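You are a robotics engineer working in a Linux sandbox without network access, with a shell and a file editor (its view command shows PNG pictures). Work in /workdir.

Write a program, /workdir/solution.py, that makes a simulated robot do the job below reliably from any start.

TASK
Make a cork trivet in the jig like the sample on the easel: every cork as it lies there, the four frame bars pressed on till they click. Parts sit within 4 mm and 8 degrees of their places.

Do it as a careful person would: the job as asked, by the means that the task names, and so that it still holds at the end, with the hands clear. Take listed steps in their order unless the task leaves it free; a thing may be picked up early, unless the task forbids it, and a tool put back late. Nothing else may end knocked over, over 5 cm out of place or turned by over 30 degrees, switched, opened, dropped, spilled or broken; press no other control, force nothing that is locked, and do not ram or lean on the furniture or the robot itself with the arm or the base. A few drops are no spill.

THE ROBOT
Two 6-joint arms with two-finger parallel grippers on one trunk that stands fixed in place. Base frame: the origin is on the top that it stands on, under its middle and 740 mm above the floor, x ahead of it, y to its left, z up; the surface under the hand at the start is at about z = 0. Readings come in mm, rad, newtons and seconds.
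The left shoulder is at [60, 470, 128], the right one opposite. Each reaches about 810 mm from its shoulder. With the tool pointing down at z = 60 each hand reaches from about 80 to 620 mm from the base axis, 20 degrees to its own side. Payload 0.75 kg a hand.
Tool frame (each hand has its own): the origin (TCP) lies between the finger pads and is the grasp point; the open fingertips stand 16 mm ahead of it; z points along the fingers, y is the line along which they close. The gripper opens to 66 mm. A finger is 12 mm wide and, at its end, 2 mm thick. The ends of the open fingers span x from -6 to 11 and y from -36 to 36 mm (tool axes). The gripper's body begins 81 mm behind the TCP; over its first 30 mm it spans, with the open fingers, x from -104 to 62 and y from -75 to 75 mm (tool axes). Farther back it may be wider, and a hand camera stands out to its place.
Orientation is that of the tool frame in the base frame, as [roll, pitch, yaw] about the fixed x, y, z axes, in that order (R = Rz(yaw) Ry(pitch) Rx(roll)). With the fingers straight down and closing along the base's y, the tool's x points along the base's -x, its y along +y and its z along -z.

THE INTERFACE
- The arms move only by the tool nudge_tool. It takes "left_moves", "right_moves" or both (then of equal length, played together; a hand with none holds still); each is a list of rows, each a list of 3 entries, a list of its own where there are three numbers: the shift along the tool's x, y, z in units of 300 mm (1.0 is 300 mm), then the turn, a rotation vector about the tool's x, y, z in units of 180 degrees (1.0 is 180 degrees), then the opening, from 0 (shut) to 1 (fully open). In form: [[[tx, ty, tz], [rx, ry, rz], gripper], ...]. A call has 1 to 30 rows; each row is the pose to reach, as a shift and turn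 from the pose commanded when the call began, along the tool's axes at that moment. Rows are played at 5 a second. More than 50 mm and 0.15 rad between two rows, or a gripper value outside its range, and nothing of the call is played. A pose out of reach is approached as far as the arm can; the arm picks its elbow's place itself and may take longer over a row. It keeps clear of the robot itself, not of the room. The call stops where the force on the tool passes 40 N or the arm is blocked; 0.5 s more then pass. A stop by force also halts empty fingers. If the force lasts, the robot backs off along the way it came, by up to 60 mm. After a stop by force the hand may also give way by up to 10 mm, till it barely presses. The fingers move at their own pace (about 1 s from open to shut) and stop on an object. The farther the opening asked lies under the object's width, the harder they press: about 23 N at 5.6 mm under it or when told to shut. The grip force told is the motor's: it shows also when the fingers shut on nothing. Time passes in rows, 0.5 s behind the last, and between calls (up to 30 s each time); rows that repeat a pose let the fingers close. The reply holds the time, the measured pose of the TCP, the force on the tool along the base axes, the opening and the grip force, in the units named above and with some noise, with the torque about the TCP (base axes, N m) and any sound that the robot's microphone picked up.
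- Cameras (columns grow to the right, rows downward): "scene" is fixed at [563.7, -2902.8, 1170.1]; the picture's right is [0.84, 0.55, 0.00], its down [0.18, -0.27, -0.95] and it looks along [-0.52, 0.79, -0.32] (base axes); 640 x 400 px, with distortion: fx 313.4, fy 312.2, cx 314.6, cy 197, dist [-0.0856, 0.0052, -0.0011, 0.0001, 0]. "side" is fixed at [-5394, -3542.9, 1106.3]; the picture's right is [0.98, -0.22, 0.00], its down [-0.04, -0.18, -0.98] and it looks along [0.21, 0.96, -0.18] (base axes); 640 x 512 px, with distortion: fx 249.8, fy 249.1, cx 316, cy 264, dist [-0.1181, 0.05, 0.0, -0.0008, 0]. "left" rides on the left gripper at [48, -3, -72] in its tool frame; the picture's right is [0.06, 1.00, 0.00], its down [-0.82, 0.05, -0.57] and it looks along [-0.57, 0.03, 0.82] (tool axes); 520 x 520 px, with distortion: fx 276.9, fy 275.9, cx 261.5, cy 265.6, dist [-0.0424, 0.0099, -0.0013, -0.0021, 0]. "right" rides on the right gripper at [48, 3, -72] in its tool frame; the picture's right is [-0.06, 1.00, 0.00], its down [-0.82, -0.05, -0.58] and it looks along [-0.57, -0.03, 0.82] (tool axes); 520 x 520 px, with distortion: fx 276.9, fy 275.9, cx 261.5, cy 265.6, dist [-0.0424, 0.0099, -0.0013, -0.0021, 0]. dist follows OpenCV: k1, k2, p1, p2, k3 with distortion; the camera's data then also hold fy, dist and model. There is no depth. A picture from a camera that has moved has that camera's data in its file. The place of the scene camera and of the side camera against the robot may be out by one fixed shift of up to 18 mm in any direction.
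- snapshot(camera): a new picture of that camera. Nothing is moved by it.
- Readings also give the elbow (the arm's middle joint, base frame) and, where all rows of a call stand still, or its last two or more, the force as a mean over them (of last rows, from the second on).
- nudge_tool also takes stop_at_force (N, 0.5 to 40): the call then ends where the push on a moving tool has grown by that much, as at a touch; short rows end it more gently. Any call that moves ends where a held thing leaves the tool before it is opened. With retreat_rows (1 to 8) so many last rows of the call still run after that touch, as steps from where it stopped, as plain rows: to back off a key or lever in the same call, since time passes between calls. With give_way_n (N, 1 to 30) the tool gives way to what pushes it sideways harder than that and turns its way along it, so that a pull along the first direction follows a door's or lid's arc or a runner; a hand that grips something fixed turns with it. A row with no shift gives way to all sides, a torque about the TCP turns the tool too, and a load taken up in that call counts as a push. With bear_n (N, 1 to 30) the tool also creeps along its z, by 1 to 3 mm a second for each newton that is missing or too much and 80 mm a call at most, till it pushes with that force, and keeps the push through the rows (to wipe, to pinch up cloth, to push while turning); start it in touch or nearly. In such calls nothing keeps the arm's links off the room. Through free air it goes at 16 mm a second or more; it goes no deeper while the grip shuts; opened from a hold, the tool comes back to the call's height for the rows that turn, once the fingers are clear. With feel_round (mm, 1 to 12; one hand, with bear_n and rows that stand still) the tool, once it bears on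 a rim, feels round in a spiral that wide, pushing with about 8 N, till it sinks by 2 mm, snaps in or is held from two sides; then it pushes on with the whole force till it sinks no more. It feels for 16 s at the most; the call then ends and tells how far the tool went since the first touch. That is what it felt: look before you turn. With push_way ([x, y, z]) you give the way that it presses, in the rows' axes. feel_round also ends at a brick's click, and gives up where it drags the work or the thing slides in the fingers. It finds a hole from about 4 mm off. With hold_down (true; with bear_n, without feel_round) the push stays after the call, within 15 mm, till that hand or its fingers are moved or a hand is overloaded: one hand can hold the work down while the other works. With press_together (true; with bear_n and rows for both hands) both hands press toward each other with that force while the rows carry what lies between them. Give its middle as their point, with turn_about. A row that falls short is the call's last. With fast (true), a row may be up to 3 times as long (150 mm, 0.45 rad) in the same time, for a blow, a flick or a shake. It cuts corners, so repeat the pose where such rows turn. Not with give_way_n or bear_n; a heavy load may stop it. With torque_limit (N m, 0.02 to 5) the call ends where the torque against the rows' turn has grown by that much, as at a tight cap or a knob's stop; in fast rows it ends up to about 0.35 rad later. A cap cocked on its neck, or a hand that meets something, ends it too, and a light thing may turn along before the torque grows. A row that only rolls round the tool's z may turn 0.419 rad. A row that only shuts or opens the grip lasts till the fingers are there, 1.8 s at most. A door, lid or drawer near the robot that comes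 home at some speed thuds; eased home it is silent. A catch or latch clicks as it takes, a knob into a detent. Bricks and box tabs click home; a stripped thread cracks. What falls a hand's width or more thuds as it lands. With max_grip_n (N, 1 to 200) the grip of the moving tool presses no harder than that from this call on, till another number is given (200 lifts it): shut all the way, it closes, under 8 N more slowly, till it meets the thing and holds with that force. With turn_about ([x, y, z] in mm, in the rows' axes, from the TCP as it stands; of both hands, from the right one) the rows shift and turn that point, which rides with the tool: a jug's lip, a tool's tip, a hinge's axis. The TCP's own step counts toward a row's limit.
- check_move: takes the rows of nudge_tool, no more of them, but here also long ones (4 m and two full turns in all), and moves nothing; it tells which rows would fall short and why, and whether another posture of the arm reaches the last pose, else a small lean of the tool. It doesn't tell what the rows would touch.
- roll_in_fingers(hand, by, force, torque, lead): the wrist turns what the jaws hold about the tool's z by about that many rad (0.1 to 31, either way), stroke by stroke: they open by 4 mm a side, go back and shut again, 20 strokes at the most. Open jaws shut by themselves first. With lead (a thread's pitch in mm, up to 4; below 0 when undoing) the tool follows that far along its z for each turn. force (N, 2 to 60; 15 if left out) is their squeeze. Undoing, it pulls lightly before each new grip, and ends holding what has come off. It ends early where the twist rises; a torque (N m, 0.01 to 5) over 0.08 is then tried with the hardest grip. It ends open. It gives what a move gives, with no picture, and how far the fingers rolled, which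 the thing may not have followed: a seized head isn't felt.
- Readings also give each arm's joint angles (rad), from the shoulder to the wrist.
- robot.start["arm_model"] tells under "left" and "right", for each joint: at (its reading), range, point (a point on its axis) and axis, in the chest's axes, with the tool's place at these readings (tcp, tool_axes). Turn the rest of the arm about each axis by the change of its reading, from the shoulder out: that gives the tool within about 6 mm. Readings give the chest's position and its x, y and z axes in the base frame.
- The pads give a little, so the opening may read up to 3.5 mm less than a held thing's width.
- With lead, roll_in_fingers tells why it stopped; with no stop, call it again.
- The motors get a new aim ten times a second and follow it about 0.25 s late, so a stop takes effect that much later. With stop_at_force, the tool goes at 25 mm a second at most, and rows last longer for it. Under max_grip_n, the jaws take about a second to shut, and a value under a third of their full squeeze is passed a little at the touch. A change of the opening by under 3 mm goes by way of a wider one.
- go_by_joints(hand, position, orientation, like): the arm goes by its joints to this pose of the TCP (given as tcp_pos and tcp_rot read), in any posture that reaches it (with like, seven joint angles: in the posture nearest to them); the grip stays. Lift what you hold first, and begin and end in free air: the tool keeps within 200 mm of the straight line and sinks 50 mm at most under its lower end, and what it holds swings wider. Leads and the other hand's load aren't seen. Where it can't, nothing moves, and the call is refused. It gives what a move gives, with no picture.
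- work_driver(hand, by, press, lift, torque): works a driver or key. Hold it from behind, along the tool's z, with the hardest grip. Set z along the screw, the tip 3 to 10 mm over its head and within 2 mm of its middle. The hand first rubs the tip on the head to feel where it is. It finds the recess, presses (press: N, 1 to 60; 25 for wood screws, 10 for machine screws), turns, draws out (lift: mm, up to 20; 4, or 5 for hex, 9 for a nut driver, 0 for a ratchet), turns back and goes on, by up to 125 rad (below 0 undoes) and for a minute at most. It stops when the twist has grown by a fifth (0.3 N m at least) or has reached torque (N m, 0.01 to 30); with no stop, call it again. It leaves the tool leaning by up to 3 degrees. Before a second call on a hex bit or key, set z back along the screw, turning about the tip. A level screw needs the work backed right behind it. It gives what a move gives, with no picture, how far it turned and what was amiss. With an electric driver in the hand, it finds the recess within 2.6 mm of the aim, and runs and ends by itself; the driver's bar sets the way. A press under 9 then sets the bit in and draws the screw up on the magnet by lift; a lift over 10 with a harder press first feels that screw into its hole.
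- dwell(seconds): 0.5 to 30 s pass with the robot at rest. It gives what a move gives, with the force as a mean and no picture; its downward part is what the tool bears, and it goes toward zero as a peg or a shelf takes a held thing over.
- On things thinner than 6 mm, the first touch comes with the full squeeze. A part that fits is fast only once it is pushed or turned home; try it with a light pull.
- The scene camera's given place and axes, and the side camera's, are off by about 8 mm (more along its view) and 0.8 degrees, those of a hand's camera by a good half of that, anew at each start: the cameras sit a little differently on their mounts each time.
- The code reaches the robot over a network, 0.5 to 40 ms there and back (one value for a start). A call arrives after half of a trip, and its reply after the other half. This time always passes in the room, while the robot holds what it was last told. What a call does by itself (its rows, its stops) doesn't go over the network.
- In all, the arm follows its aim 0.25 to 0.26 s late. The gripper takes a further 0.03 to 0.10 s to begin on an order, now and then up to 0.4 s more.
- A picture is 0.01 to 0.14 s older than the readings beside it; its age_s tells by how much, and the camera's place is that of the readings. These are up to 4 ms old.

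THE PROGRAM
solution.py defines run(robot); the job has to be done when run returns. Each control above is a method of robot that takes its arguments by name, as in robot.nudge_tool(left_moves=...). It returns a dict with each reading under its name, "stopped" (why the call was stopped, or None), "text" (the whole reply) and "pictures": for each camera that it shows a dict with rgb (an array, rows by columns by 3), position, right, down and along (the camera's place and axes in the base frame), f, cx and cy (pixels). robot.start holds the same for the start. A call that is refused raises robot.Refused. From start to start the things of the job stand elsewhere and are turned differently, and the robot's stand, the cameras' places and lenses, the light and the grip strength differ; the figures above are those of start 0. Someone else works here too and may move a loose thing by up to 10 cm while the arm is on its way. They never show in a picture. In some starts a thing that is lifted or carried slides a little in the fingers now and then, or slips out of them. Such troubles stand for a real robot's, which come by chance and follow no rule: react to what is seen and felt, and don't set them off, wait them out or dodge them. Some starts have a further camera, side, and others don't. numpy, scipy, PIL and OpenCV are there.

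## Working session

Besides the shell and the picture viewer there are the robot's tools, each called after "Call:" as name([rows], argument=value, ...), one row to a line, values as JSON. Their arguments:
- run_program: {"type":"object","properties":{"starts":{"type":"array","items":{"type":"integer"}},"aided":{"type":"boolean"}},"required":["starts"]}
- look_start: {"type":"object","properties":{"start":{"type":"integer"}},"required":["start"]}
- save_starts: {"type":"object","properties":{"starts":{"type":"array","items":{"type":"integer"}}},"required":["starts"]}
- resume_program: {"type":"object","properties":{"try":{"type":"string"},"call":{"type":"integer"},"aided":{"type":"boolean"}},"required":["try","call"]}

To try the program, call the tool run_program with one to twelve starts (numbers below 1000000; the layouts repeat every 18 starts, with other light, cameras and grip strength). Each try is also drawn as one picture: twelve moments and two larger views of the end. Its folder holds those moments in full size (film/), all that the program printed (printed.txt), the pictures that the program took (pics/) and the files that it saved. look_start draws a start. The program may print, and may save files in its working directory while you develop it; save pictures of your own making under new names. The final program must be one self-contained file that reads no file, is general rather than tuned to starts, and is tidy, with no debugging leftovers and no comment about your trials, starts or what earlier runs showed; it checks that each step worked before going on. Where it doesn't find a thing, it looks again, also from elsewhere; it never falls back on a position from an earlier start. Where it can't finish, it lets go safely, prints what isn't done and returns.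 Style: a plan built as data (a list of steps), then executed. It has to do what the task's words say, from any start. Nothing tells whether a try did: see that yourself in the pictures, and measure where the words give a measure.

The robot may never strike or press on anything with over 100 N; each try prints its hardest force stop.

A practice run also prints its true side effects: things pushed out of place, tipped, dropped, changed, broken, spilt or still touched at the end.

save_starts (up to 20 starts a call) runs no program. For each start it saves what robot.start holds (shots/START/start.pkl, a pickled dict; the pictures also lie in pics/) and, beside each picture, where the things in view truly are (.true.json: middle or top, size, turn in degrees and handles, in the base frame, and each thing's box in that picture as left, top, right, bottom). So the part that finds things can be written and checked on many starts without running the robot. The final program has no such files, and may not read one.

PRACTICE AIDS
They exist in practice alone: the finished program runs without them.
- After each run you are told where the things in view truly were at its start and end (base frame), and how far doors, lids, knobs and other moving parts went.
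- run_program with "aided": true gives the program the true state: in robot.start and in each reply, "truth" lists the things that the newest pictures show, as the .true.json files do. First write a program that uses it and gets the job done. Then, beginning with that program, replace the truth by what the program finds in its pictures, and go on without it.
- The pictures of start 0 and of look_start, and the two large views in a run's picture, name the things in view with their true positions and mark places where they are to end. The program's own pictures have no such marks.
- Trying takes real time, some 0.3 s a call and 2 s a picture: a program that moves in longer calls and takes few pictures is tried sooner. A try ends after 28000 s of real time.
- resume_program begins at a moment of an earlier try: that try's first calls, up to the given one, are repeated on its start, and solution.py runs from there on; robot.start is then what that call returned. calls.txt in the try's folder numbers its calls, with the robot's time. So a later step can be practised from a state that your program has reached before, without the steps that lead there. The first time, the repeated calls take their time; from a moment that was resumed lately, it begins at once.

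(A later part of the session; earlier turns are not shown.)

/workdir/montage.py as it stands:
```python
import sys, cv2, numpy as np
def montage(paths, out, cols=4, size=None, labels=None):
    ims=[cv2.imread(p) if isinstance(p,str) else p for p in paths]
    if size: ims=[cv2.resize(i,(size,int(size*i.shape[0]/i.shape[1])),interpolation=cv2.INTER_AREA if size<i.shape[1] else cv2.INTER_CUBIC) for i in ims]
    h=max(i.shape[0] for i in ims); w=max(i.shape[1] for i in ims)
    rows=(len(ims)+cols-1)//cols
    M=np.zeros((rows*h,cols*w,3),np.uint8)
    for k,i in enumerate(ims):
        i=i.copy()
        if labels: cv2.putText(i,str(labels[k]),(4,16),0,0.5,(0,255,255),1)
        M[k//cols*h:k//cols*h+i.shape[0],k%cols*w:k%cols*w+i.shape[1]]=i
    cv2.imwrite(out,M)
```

View /workdir/v/m0.png

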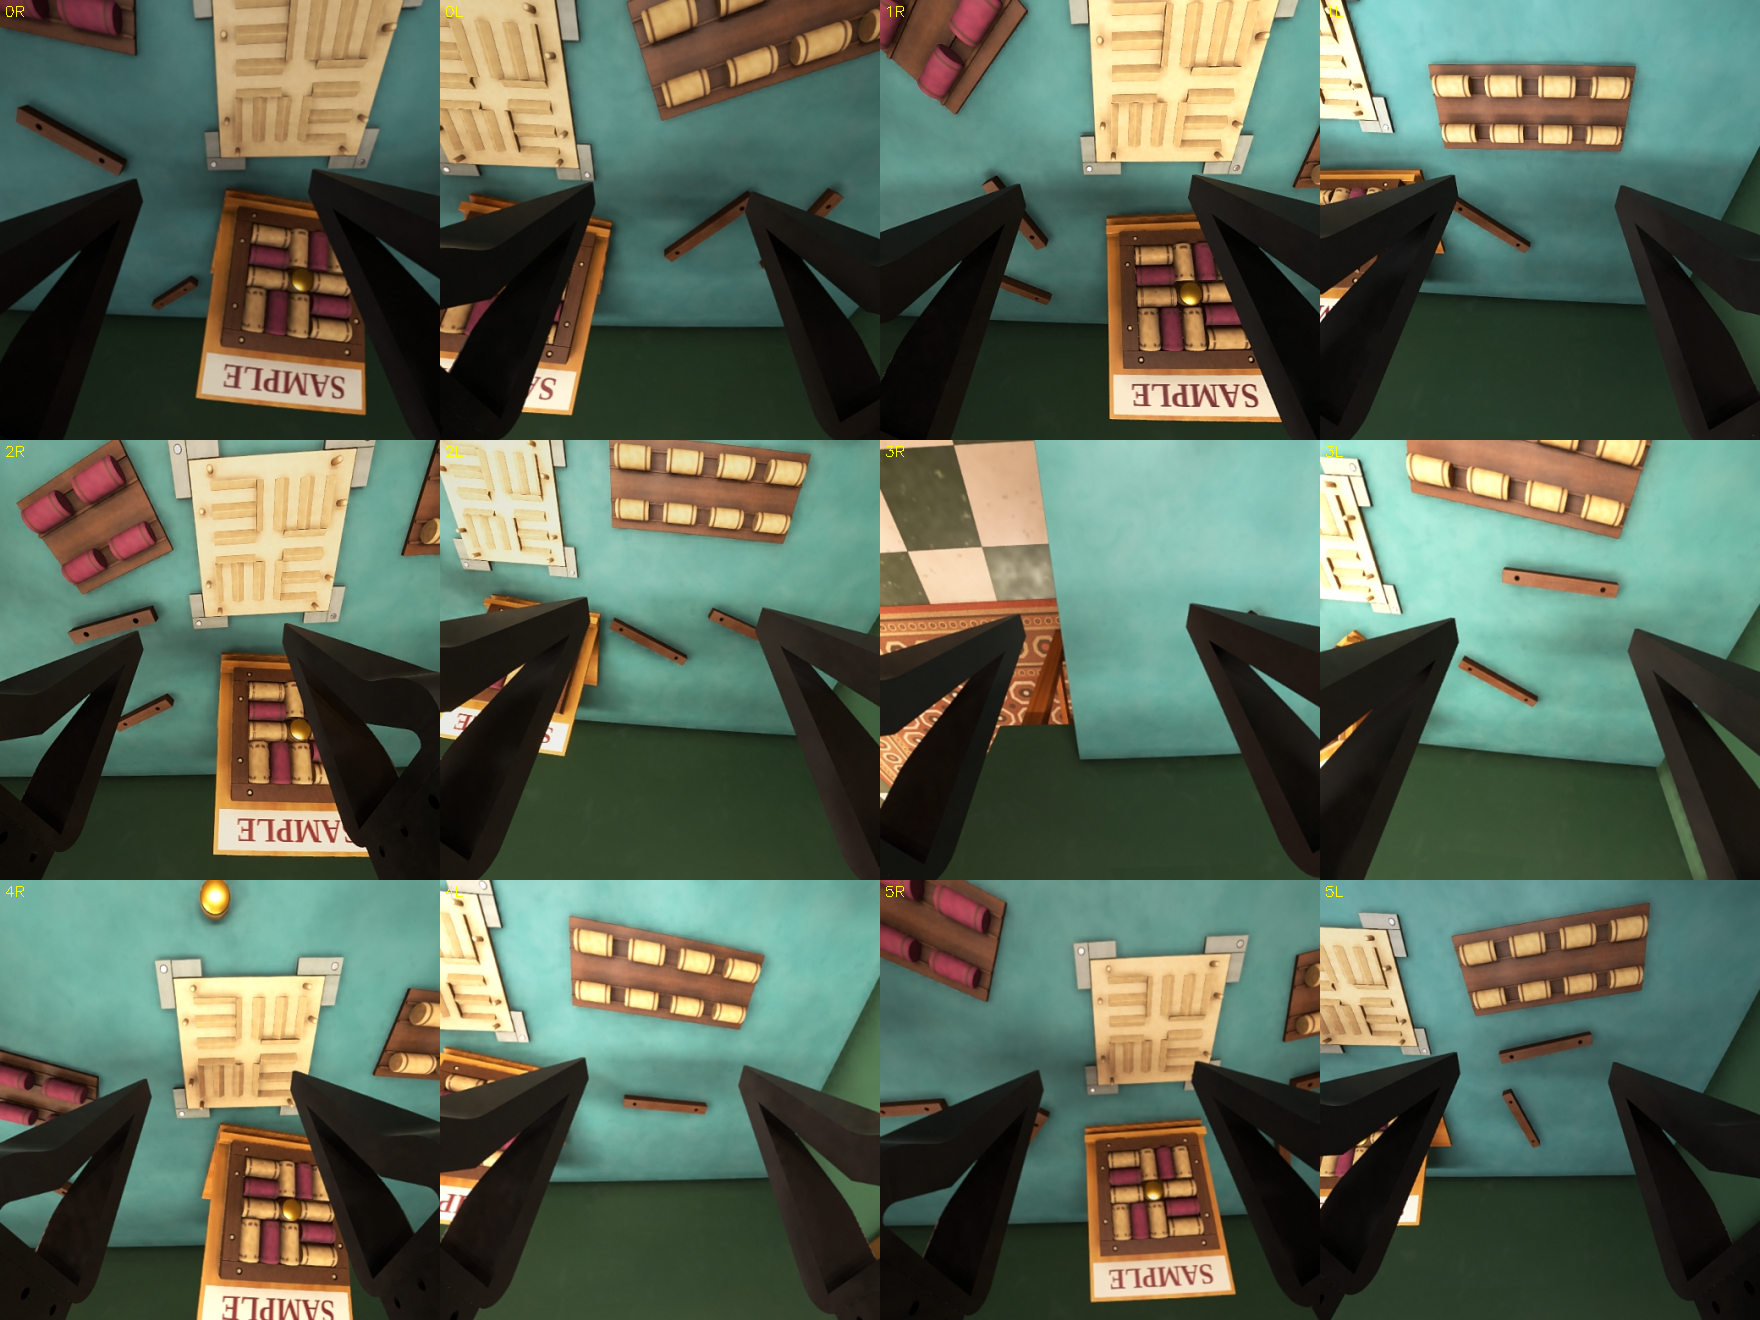

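View /workdir/v/m1.png

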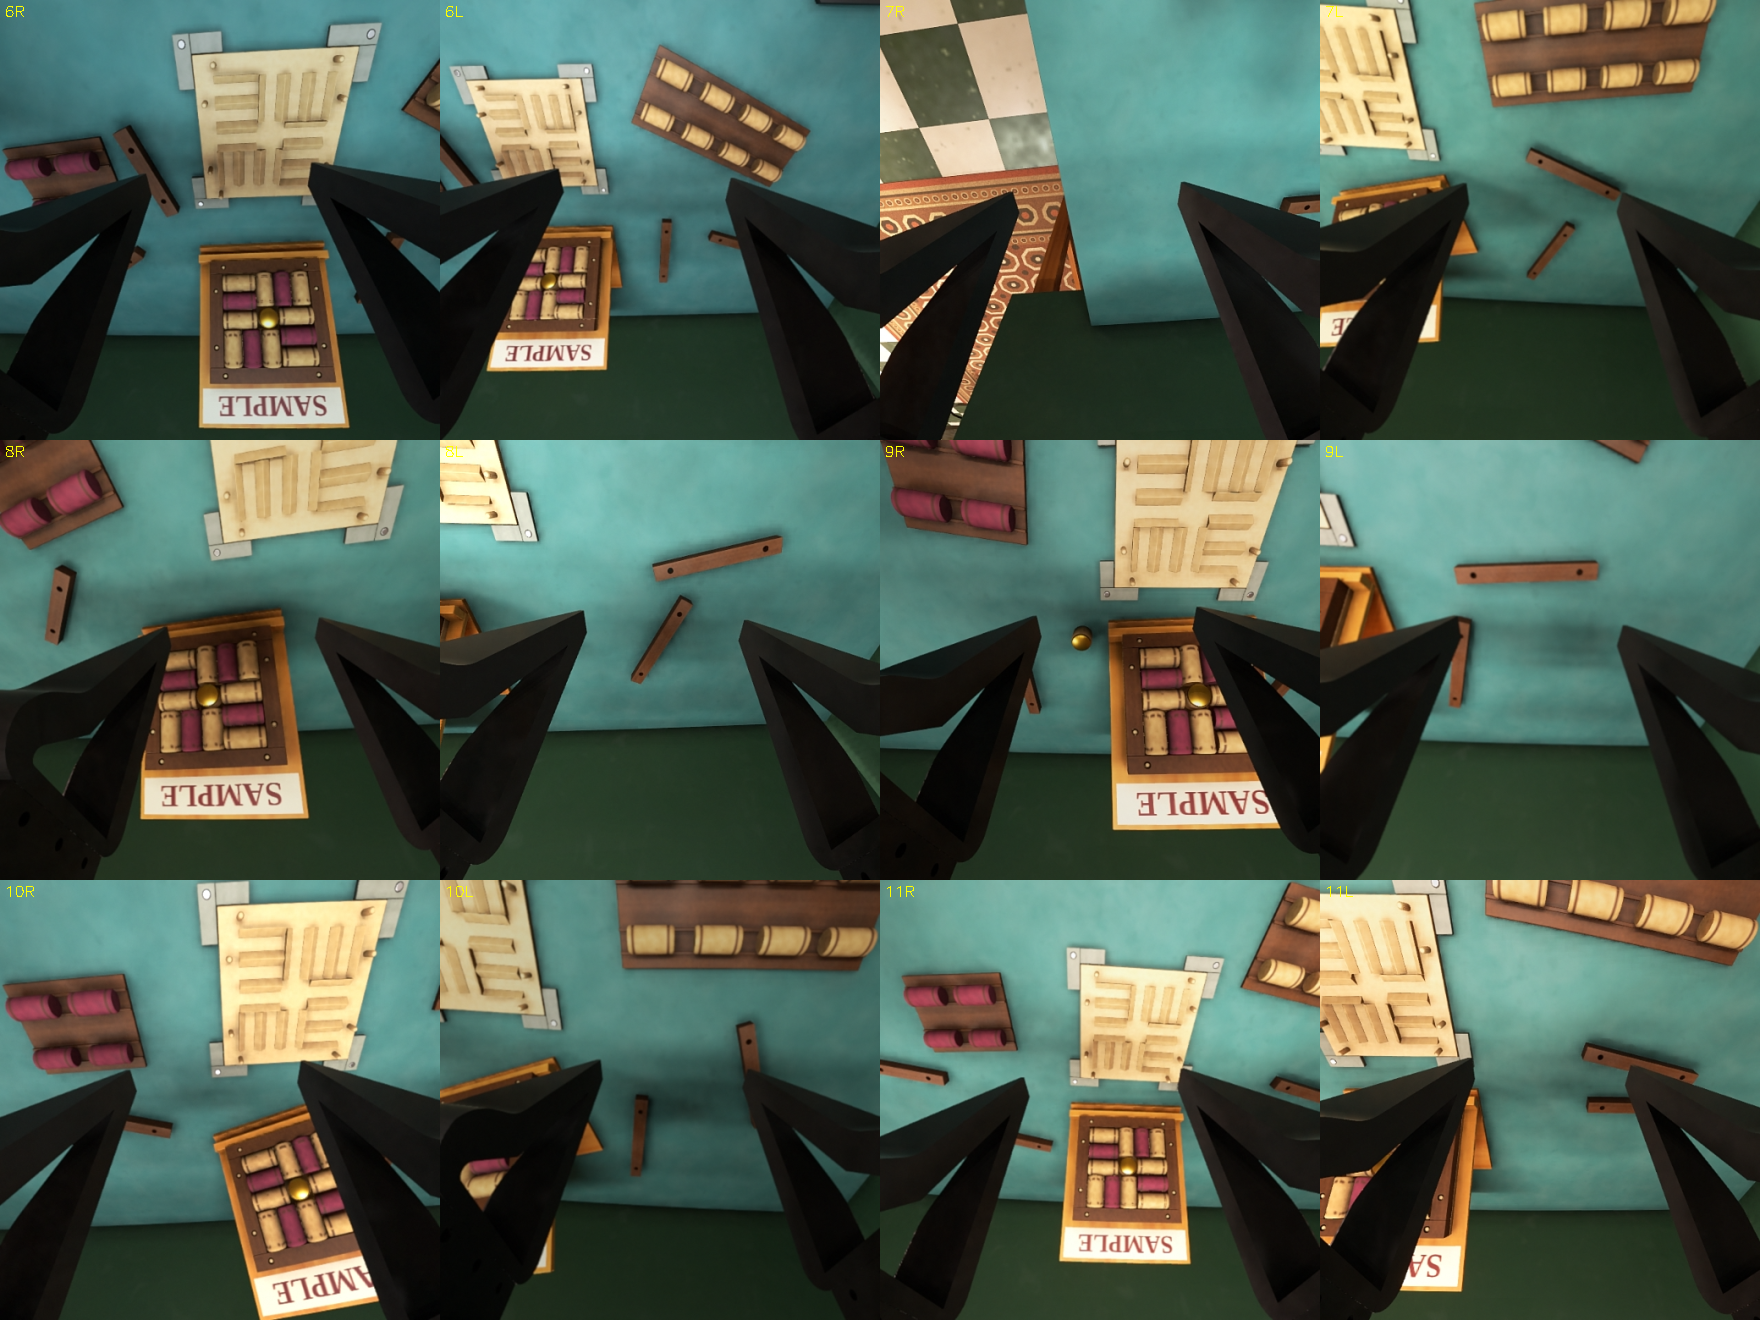

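View /workdir/v/m2.png

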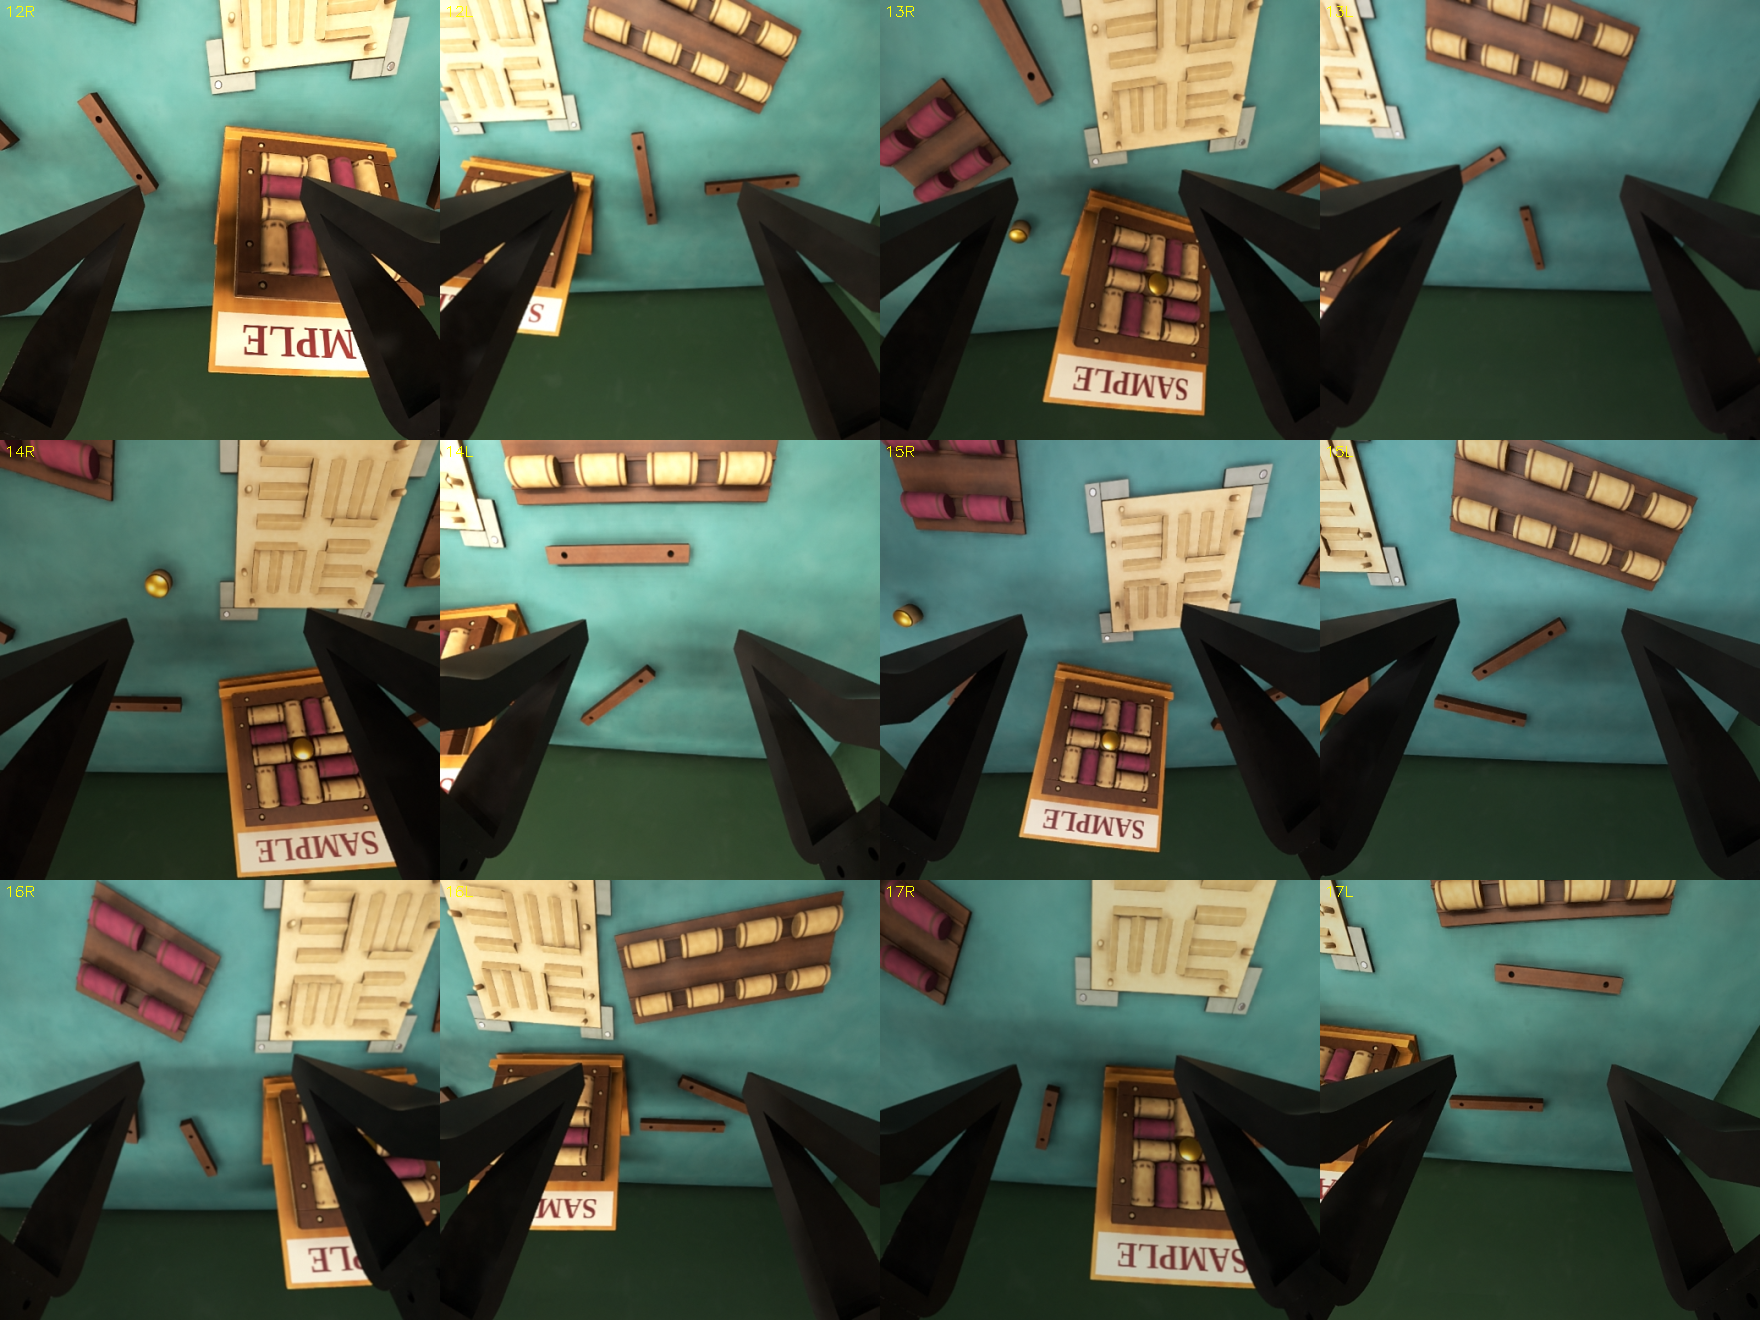

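```bash
cd /workdir; python3 - <<'E'
import json,glob
for s in [1,4,9]:
    for f in glob.glob(f'shots/{s}/pics/*right.true.json'):
        for t in json.load(open(f))['things']:
            if t['name'][0]=='g': print(t)
E
```

```text
{'name': 'gold capped cork', 'centre': [222.0, -360.0, 14.0], 'size': [26.0, 26.0, 27.0], 'yaw': 152.0, 'tilt': 0, 'foot_top_z': [0.0, 27.0]}
{'name': 'gold capped cork', 'centre': [181.0, 17.0, 14.0], 'size': [26.0, 26.0, 27.0], 'yaw': 7.0, 'tilt': 0, 'foot_top_z': [0.0, 27.0], 'box': [236, -4, 273, 48]}
{'name': 'gold capped cork', 'centre': [465.0, -70.0, 14.0], 'size': [26.0, 26.0, 27.0], 'yaw': 34.0, 'tilt': 0, 'foot_top_z': [0.0, 27.0], 'box': [226, 219, 251, 249]}
```

Call:
look_start(start=6)

```text
clock: 0.0
left_tcp_pos: [280.2, 217.1, 305.0]
left_tcp_rot: [3.133, -0.007, 3.139]
left_ft_force: [0.7, 0.2, 0.6]
left_ft_torque: [-0.03, -0.05, 0.0]
left_opening: 65.9
left_finger_force: 0.1
left_joint angles: [0.855, -0.042, 0.0, 1.361, 0.0, 1.833, 0.852]
left_elbow: [88.8, 436.0, 428.4]
right_tcp_pos: [289.8, 2.0, 207.9]
right_tcp_rot: [-3.128, -0.007, -3.14]
right_ft_force: [1.0, 1.3, 0.3]
right_ft_torque: [-0.07, 0.0, 0.03]
right_opening: 66.1
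right_finger_force: 0.1
right_joint angles: [1.117, 0.723, 0.0, 0.531, 0.002, 1.904, 1.115]
right_elbow: [165.0, -254.6, 314.2]
chest position: [-0.0, -0.1, 128.2]
chest axes: [[1.0, -0.0002, 0.0], [0.0002, 1.0, 0.0], [0.0, 0.0, 1.0]]
pictures: runs/002_start6/pics/000_scene.png, runs/002_start6/pics/000_right.png, runs/002_start6/pics/000_left.png, runs/002_start6/pics/000_side.png
```

```bash
cd /workdir; python3 -c "
import cv2,numpy as np
a=cv2.imread('shots/6/pics/000_right.png')
b=cv2.resize(a[10:260,190:470],None,fx=3.2,fy=3.2,interpolation=cv2.INTER_CUBIC)
c=cv2.resize(a[265:515,200:440],None,fx=3.2,fy=3.2,interpolation=cv2.INTER_CUBIC)
cv2.imwrite('v/a.png',np.hstack([b,c]))"
```

```text
(no output)
```

View /workdir/v/a.png

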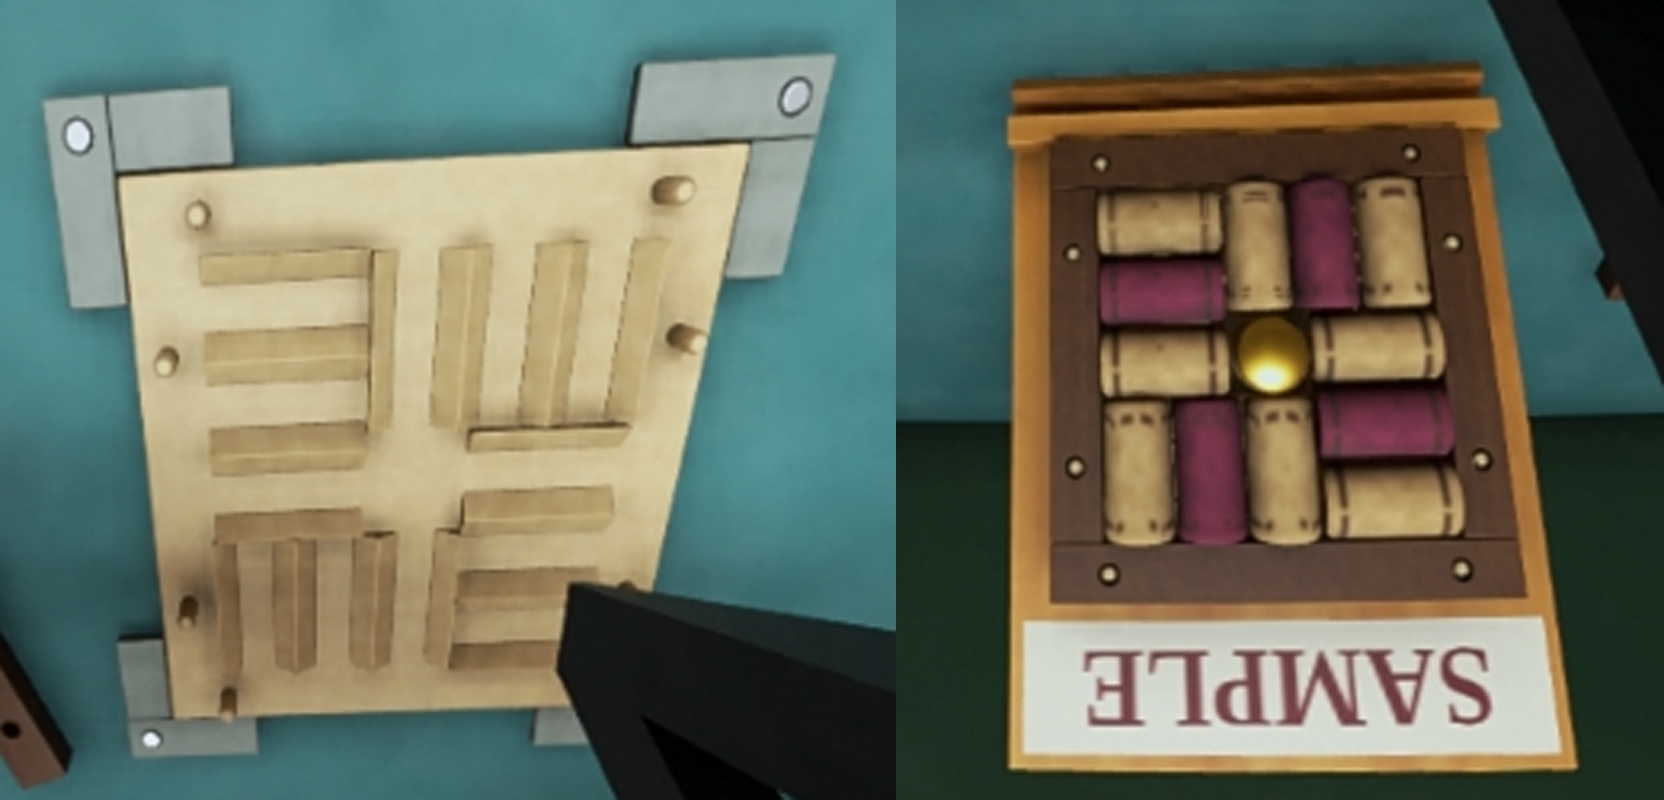

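View /workdir/runs/002_start6/pics/000_right.png

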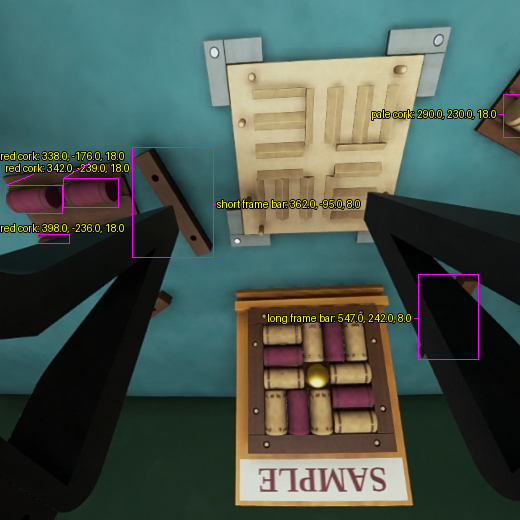

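```bash
cd /workdir; cat > devlib.py <<'E'
import numpy as np, cv2, time, pickle
from scipy.spatial.transform import Rotation as Rot
np.set_printoptions(precision=2, suppress=True, linewidth=200)
def Rz(a): return Rot.from_euler('z',a).as_matrix()
DOWN=np.diag([-1.,1,-1])
def ori(yaw_deg,tilt_deg=0):
    return Rz(np.radians(yaw_deg))@DOWN@Rot.from_euler('y',np.radians(tilt_deg)).as_matrix()
class Dev:
    def __init__(s,robot):
        s.r=robot; s.last=robot.start; s.grip={'left':1.,'right':1.}; s.log=[]
    def pose(s,h):
        return np.array(s.last[h+'_tcp_pos']),Rot.from_euler('xyz',s.last[h+'_tcp_rot']).as_matrix()
    def rel(s,h,dp,dR=np.eye(3),grip=None,step=40,astep=0.13,hold=0,**kw):
        p,R=s.pose(h)
        t=R.T@np.asarray(dp,float); w=R.T@Rot.from_matrix(dR).as_rotvec()
        n=max(1,int(np.ceil(max(np.linalg.norm(t)/step,np.linalg.norm(w)/astep))))
        if grip is not None: s.grip[h]=grip
        rows=[[list(t*k/n/300),list(w*k/n/np.pi),s.grip[h]] for k in range(1,n+1)]
        rows+=[rows[-1]]*hold
        s.last=s.r.nudge_tool(**{h+'_moves':rows},**kw)
        if s.last['stopped']: print('STOP',s.last['stopped'])
        return s.last
    def to(s,h,p1,R1,**kw):
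        p,R=s.pose(h)
        return s.rel(h,np.asarray(p1,float)-p,R1@R.T,**kw)
    def err(s,h,p1,R1):
        p,R=s.pose(h)
        return p-np.asarray(p1),np.degrees(Rot.from_matrix(R@R1.T).as_rotvec())
    def snap(s,h,tag=''):
        r=s.r.snapshot(camera=h)
        pic=dict(r['pictures'][h])
        s.log.append(dict(tag=tag,hand=h,pic=pic,read={k:v for k,v in s.last.items() if k not in('pictures',)}))
        return r
    def save(s,name='log.pkl'):
        pickle.dump(s.log,open(name,'wb'))
E
cat > e1.py <<'E'
def run(robot):
    d=Dev(robot)
    print([a for a in dir(robot) if not a.startswith('_')])
    t=time.time()
    r=d.to('left',[250,350,280],ori(0)); print(time.time()-t, r.keys(), type(r['pictures']), list(r['pictures'].keys()))
    print(r['text'])
    h='right'
    # board at about (270,50)
    for p,y,tl in [([250,50,150],0,0),([230,50,130],0,20),([250,50,90],0,0),([290,50,70],0,0),([270,20,120],90,0),([270,80,120],-90,0)]:
        for i in range(3):
            t=time.time(); r=d.to(h,p,ori(y,tl)); print(p,y,tl,*d.err(h,p,ori(y,tl)),r['clock'],r[h+'_ft_force'],round(time.time()-t,2),list(r['pictures'].keys()))
        t=time.time(); r=d.snap(h); print('snap',time.time()-t,r.keys(),r['text'])
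    d.save()
E
cat devlib.py e1.py > solution.py
```

```text
(no output)
```

Call:
run_program(starts=[6], aided=true)

```text
start 6: the program ran to its end; ended at 23 s after 25 calls; force stops 0; side effects: none; picture: runs/003_start6/film.png
truly, at the start (base frame, mm): pale cork middle [290.0, 230.0, 18.0], turned -24.0 degrees; red cork middle [398.0, -236.0, 18.0], turned 3.0 degrees; pale cork middle [317.0, 289.0, 18.0], turned -24.0 degrees; pale cork middle [343.0, 347.0, 18.0], turned -24.0 degrees; red cork middle [394.0, -172.0, 18.0], turned 3.0 degrees; pale cork middle [369.0, 405.0, 18.0], turned -24.0 degrees; pale cork middle [239.0, 253.0, 18.0], turned -24.0 degrees; red cork middle [342.0, -239.0, 18.0], turned 3.0 degrees; pale cork middle [266.0, 312.0, 18.0], turned -24.0 degrees; pale cork middle [292.0, 370.0, 18.0], turned -24.0 degrees; red cork middle [338.0, -176.0, 18.0], turned 3.0 degrees; pale cork middle [318.0, 428.0, 18.0], turned -24.0 degrees; gold capped cork middle [450.0, -386.0, 14.0], turned -95.0 degrees; long frame bar middle [529.0, 404.0, 8.0], turned -109.0 degrees; long frame bar middle [547.0, 242.0, 8.0], turned -2.0 degrees; short frame bar middle [362.0, -95.0, 8.0], turned 110.0 degrees
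truly, at the end (base frame, mm): pale cork middle [290.0, 230.0, 18.0], turned -24.0 degrees; red cork middle [398.0, -236.0, 18.0], turned 3.0 degrees; pale cork middle [317.0, 289.0, 18.0], turned -24.0 degrees; pale cork middle [343.0, 347.0, 18.0], turned -24.0 degrees; red cork middle [394.0, -172.0, 18.0], turned 3.0 degrees; pale cork middle [369.0, 405.0, 18.0], turned -24.0 degrees; pale cork middle [239.0, 253.0, 18.0], turned -24.0 degrees; red cork middle [342.0, -239.0, 18.0], turned 3.0 degrees; pale cork middle [266.0, 312.0, 18.0], turned -24.0 degrees; pale cork middle [292.0, 370.0, 18.0], turned -24.0 degrees; red cork middle [338.0, -176.0, 18.0], turned 3.0 degrees; pale cork middle [318.0, 428.0, 18.0], turned -24.0 degrees; gold capped cork middle [450.0, -386.0, 14.0], turned -95.0 degrees; long frame bar middle [529.0, 404.0, 8.0], turned -109.0 degrees; long frame bar middle [547.0, 242.0, 8.0], turned -2.0 degrees; short frame bar middle [362.0, -95.0, 8.0], turned 110.0 degrees
: [-6.9, -13.3, -10.1]
right_ft_torque: [0.36, -0.17, -0.01]
right_opening: 66.1
right_finger_force: 0.1
right_joint angles: [1.117, 0.723, 0.0, 0.546, 0.002, 1.897, 1.115]
right_elbow: [165.0, -254.6, 314.2]
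left joints allow a turn about the tool's z of: [3.491, -2.443]
chest position: [-0.0, -0.1, 128.2]
chest axes: [[1.0, 0.0, 0.0], [0.0, 1.0, 0.0], [0.0, 0.0, 1.0]]
[250, 50, 150] 0 0 [ 0.5 -0.5 14.3] [ 1.18 -0.4  -0.09] 2.5 [1.4, 4.1, 5.9] 0.67 []
[250, 50, 150] 0 0 [ 0.8  0.5 -0.6] [ 0.21 -0.29 -0.03] 3.2 [0.4, -2.7, 2.9] 0.49 []
[250, 50, 150] 0 0 [-0.8  0.2 -4.2] [-0.61  0.34 -0.02] 4.0 [-10.1, -29.2, -8.9] 0.52 []
snap 0.967583179473877 dict_keys(['stopped', 'text', 'taken', 'truth', 'pictures']) taken
[230, 50, 130] 0 20 [-0.6 -0.6 -1.1] [ 0.09 -0.69  0.46] 5.2 [-12.1, -25.1, -6.3] 0.66 []
[230, 50, 130] 0 20 [-0.8  1.3  0.8] [0.19 0.28 0.02] 5.9 [-10.9, -22.2, -4.7] 0.89 []
[230, 50, 130] 0 20 [ 0.   0.1 -6.9] [-0.73  0.8  -0.34] 6.6 [6.3, 14.6, 3.7] 0.51 []
snap 0.742835283279419 dict_keys(['stopped', 'text', 'taken', 'truth', 'pictures']) taken
[250, 50, 90] 0 0 [  2.3  -1.2 -10.6] [-1.3   0.51  0.21] 8.0 [12.5, 29.5, 1.3] 0.82 []
[250, 50, 90] 0 0 [-1.1  0.1  0.6] [ 0.02 -0.17 -0.21] 8.7 [11.3, 29.6, 1.9] 0.43 []
[250, 50, 90] 0 0 [-1.2  0.   0.6] [ 0.02 -0.17 -0.21] 9.5 [9.4, 26.4, 2.1] 0.4 []
snap 0.8123750686645508 dict_keys(['stopped', 'text', 'taken', 'truth', 'pictures']) taken
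[290, 50, 70] 0 0 [ 0.4  2.1 18.9] [ 1.81 -0.63  0.16] 10.5 [-12.9, -26.7, -4.7] 0.54 []
[290, 50, 70] 0 0 [0.4 1.6 2.4] [ 0.61 -0.11  0.21] 11.2 [2.5, 5.2, 5.7] 0.87 []
[290, 50, 70] 0 0 [ 0.4 -1.4 -4.2] [-0.72  0.06 -0.09] 12.0 [-9.4, -19.1, -2.6] 0.48 []
snap 0.6811330318450928 dict_keys(['stopped', 'text', 'taken', 'truth', 'pictures']) taken
[270, 20, 120] 90 0 [  2.4  -0.8 -18.2] [-1.37  0.9  -0.48] 15.2 [8.5, 19.4, -1.0] 1.42 []
[270, 20, 120] 90 0 [ 0.6 -1.   0.2] [-0.17  0.03 -0.01] 15.9 [9.7, 20.6, 0.8] 0.41 []
[270, 20, 120] 90 0 [-1.  -0.8  1.3] [-0.23 -0.09  0.22] 16.7 [2.2, 1.2, -4.3] 0.96 []
snap 0.718048095703125 dict_keys(['stopped', 'text', 'taken', 'truth', 'pictures']) taken
[270, 80, 120] -90 0 [ -1.8 -13.   21.3] [  2.5   -0.23 -36.3 ] 21.5 [-1.0, -2.8, 3.1] 2.11 []
[270, 80, 120] -90 0 [ -2.1 -12.8  16.6] [  2.01  -0.3  -28.92] 22.4 [-1.8, -2.4, 4.0] 1.3 []
[270, 80, 120] -90 0 [ -3.1 -12.1  15.3] [  2.02  -0.25 -25.77] 23.1 [-0.2, -0.3, 3.8] 0.63 []
snap 1.2801933288574219 dict_keys(['stopped', 'text', 'taken', 'truth', 'pictures']) taken
```

```bash
cd /workdir; ls -R runs/003_start6 | head -50; head -30 runs/003_start6/printed.txt; head -5 runs/003_start6/calls.txt | cut -c1-300; python3 -c "
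from montage import *
import glob
ps=sorted(glob.glob('runs/003_start6/pics/*right.png'));print(ps)
montage(ps[-6:],'v/a.png',3,520)"
```

```text
runs/003_start6:
calls.txt
film
film.png
log.pkl
pics
printed.txt
solution.py

runs/003_start6/film:
00_0s.png
01_0s.png
02_5s.png
03_5s.png
04_10s.png
05_10s.png
06_16s.png
07_16s.png
08_21s.png
09_21s.png
10_23s.png
11_23s.png

runs/003_start6/pics:
000_left.json
000_left.png
000_right.json
000_right.png
000_scene.json
000_scene.png
000_side.json
000_side.png
005_right.json
005_right.png
010_right.json
010_right.png
014_right.json
014_right.png
019_right.json
019_right.png
024_right.json
024_right.png
029_right.json
029_right.png
['Refused', 'start']
0.854576826095581 dict_keys(['stopped', 'text', 'clock', 'left_tcp_pos', 'left_tcp_rot', 'left_ft_force', 'left_ft_torque', 'left_opening', 'left_finger_force', 'left_joint angles', 'left_elbow', 'right_tcp_pos', 'right_tcp_rot', 'right_ft_force', 'right_ft_torque', 'right_opening', 'right_finger_force', 'right_joint angles', 'right_elbow', "left joints allow a turn about the tool's z of", 'chest position', 'chest axes', 'truth', 'pictures']) <class 'dict'> []
clock: 1.4
left_tcp_pos: [250.0, 346.2, 280.8]
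left_tcp_rot: [-3.142, -0.008, -3.14]
left_ft_force: [8.0, -7.0, 8.0]
left_ft_torque: [0.23, 0.18, 0.04]
left_opening: 65.9
left_finger_force: 0.2
left_joint angles: [0.572, -0.417, 0.0, 1.806, 0.005, 1.759, 0.574]
left_elbow: [2.5, 507.3, 426.0]
right_tcp_pos: [289.4, 1.9, 203.6]
right_tcp_rot: [-3.121, -0.01, -3.14]
right_ft_force: [-6.9, -13.3, -10.1]
right_ft_torque: [0.36, -0.17, -0.01]
right_opening: 66.1
right_finger_force: 0.1
right_joint angles: [1.117, 0.723, 0.0, 0.546, 0.002, 1.897, 1.115]
right_elbow: [165.0, -254.6, 314.2]
left joints allow a turn about the tool's z of: [3.491, -2.443]
chest position: [-0.0, -0.1, 128.2]
chest axes: [[1.0, 0.0, 0.0], [0.0, 1.0, 0.0], [0.0, 0.0, 1.0]]
[250, 50, 150] 0 0 [ 0.5 -0.5 14.3] [ 1.18 -0.4  -0.09] 2.5 [1.4, 4.1, 5.9] 0.67 []
[250, 50, 150] 0 0 [ 0.8  0.5 -0.6] [ 0.21 -0.29 -0.03] 3.2 [0.4, -2.7, 2.9] 0.49 []
[250, 50, 150] 0 0 [-0.8  0.2 -4.2] [-0.61  0.34 -0.02] 4.0 [-10.1, -29.2, -8.9] 0.52 []
snap 0.967583179473877 dict_keys(['stopped', 'text', 'taken', 'truth', 'pictures']) taken
[230, 50, 130] 0 20 [-0.6 -0.6 -1.1] [ 0.09 -0.69  0.46] 5.2 [-12.1, -25.1, -6.3] 0.66 []
[230, 50, 130] 0 20 [-0.8  1.3  0.8] [0.19 0.28 0.02] 5.9 [-10.9, -22.2, -4.7] 0.89 []
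[230, 50, 130] 0 20 [ 0.   0.1 -6.9] [-0.73  0.8  -0.34] 6.6 [6.3, 14.6, 3.7] 0.51 []
snap 0.742835283279419 dict_keys(['stopped', 'text', 'taken', 'truth', 'pictures']) taken
1 1.4 s nudge_tool
2 2.5 s nudge_tool
3 3.2 s nudge_tool
4 4.0 s nudge_tool
5 4.0 s snapshot
['runs/003_start6/pics/000_right.png', 'runs/003_start6/pics/005_right.png', 'runs/003_start6/pics/010_right.png', 'runs/003_start6/pics/014_right.png', 'runs/003_start6/pics/019_right.png', 'runs/003_start6/pics/024_right.png', 'runs/003_start6/pics/029_right.png']
```

View /workdir/v/a.png

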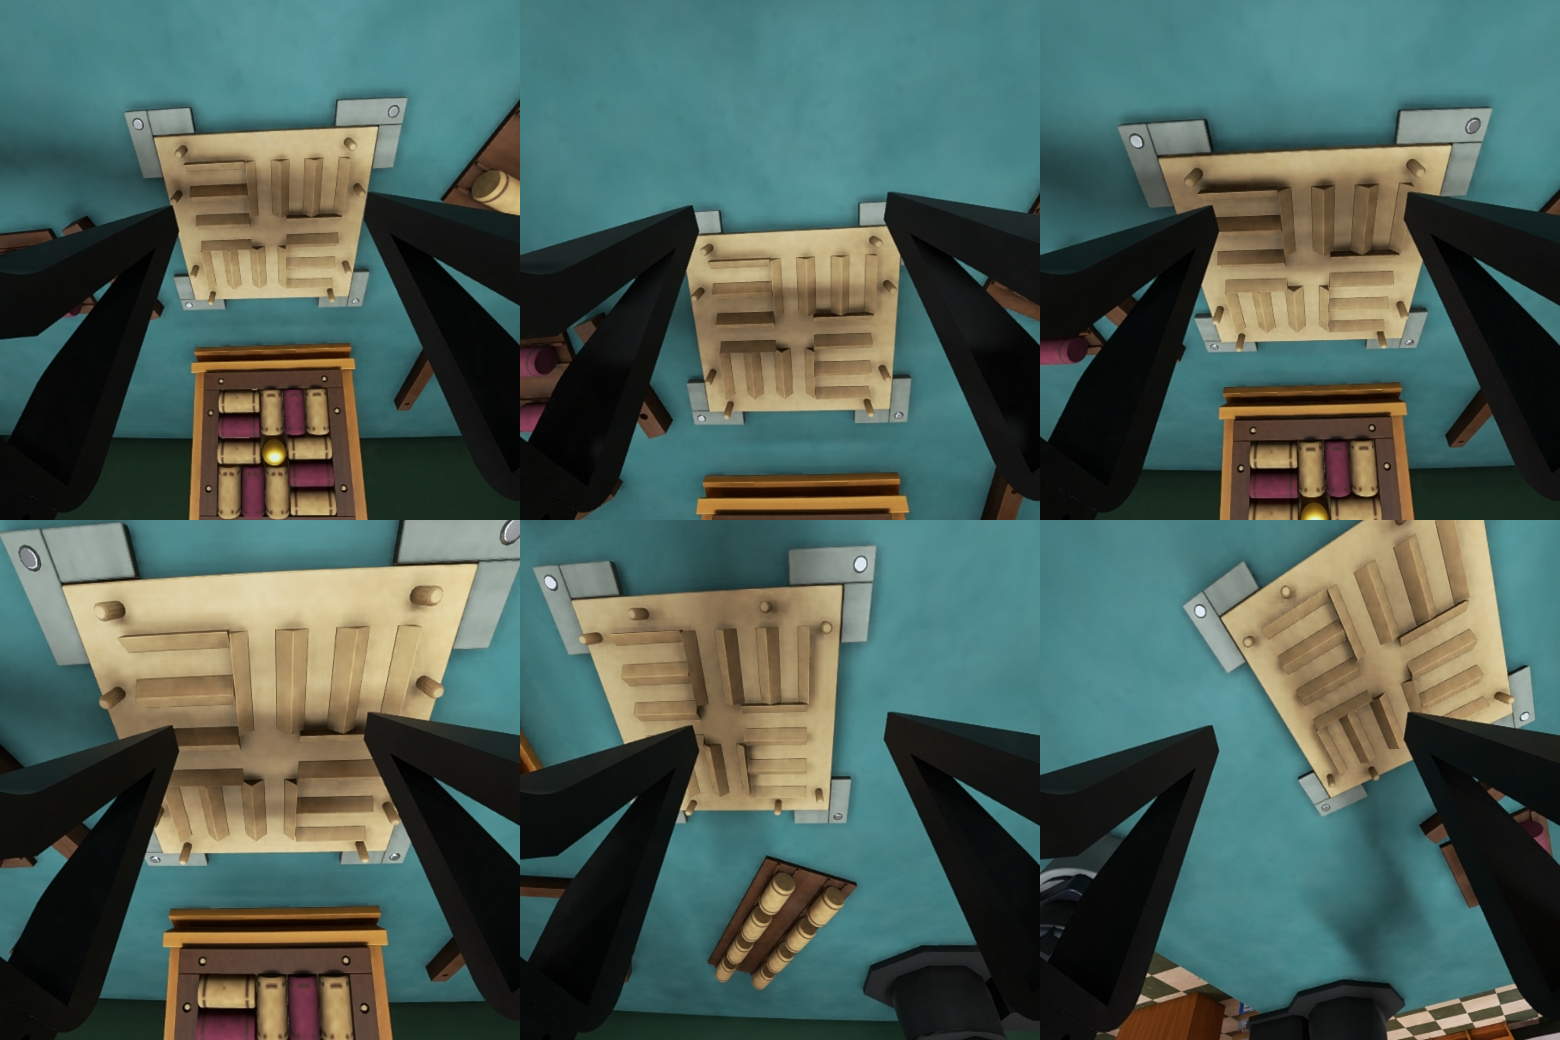

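```bash
cd /workdir; cat > kin.py <<'E'
class Kin:
    def __init__(s,start,h):
        m=start['arm_model'][h]; use=[0,1,3,4,5,6]
        C=np.array(start['chest axes']).T; c=np.array(start['chest position'])
        s.use=use; s.q0=np.array(m['at'])[use]; s.rng=np.array(m['range'])[use]
        s.pt=np.array(m['point'])[use]+np.array([0,0,128.]); s.ax=np.array(m['axis'])[use]; s.ax/=np.linalg.norm(s.ax,axis=1)[:,None]
        s.p0=np.array(m['tcp'])+np.array([0,0,128.]); U,_,V=np.linalg.svd(np.array(m['tool_axes']).T); s.R0=U@V
    def fk(s,q,jac=False):
        R=np.eye(3); t=np.zeros(3); A=[];P=[]
        for a,p,d in zip(s.ax,s.pt,q-s.q0):
            A.append(R@a);P.append(R@p+t)
            Rj=cv2.Rodrigues(a*d)[0]
            t=t+R@(p-Rj@p); R=R@Rj
        p=R@s.p0+t; R=R@s.R0
        if jac:
            A=np.array(A);P=np.array(P)
            return p,R,np.vstack([np.cross(A,p-P).T,A.T])
        return p,R
    def ik(s,p1,R1,q):
        q=np.array(q,float)
        for i in range(60):
            p,R,J=s.fk(q,True)
            e=np.r_[p1-p,200*Rot.from_matrix(R1@R.T).as_rotvec()]; J[3:]*=200
            if np.abs(e).max()<1e-3: break
            dq=np.linalg.solve(J.T@J+1*np.eye(6),J.T@e)
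            q+=dq*min(1,0.3/np.abs(dq).max())
        return q
E
cat > e2.py <<'E'
def run(robot):
    d=Dev(robot); h='right'; K=Kin(robot.start,h)
    pc,Rc=d.pose(h); q=np.array(robot.start[h+'_joint angles'])[K.use]
    L=[]
    def show(tag):
        p,R=d.pose(h); qr=np.array(d.last[h+'_joint angles'])[K.use]
        qm=K.ik(p,R,qr); qc=K.ik(pc,Rc,qr)
        print(f'{tag:8s} t={d.last["clock"]:.1f}',pc,'e',p-pc,'dq mrad',np.round(1000*(qm-qc),1),'F',d.last[h+'_ft_force'],d.last['stopped'] or '')
        L.append((tag,d.last['clock'],pc.copy(),Rc.copy(),p,R,qr,qm,qc,d.last[h+'_ft_force'],d.last[h+'_ft_torque']))
    def go(p1,R1=None,step=40,hold=0,tag='go'):
        nonlocal pc,Rc
        R1=Rc if R1 is None else R1
        t=Rc.T@(np.array(p1)-pc); w=Rot.from_matrix(Rc.T@R1).as_rotvec()
        n=max(1,int(np.ceil(max(np.linalg.norm(t)/step,np.linalg.norm(w)/0.13))))
        rows=[[list(t*k/n/300),list(w*k/n/np.pi),1.] for k in range(1,n+1)]
        d.last=robot.nudge_tool(**{h+'_moves':rows+[rows[-1]]*hold}); pc=np.array(p1,float); Rc=R1
        show(tag)
    def dwell(t):
        d.last=robot.dwell(seconds=t); show('dwell')
    show('start')
    for t in (.5,.5,1,3): dwell(t)
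    go([260,0,100],ori(0))
    for t in (.5,.5,.5,1,3,5): dwell(t)
    for k in range(3): go(pc,tag='zero')
    for dz in [-2]*8+[2]*12: go(pc+[0,0,dz],tag=f'z{dz}')
    for t in (.5,1,3): dwell(t)
    for dz in [-2]*6+[2]*8: go(pc+[dz,0,0],tag=f'x{dz}')
    for t in (.5,3): dwell(t)
    pickle.dump(L,open('L.pkl','wb'))
E
cat devlib.py kin.py e2.py > solution.py
```

```text
(no output)
```

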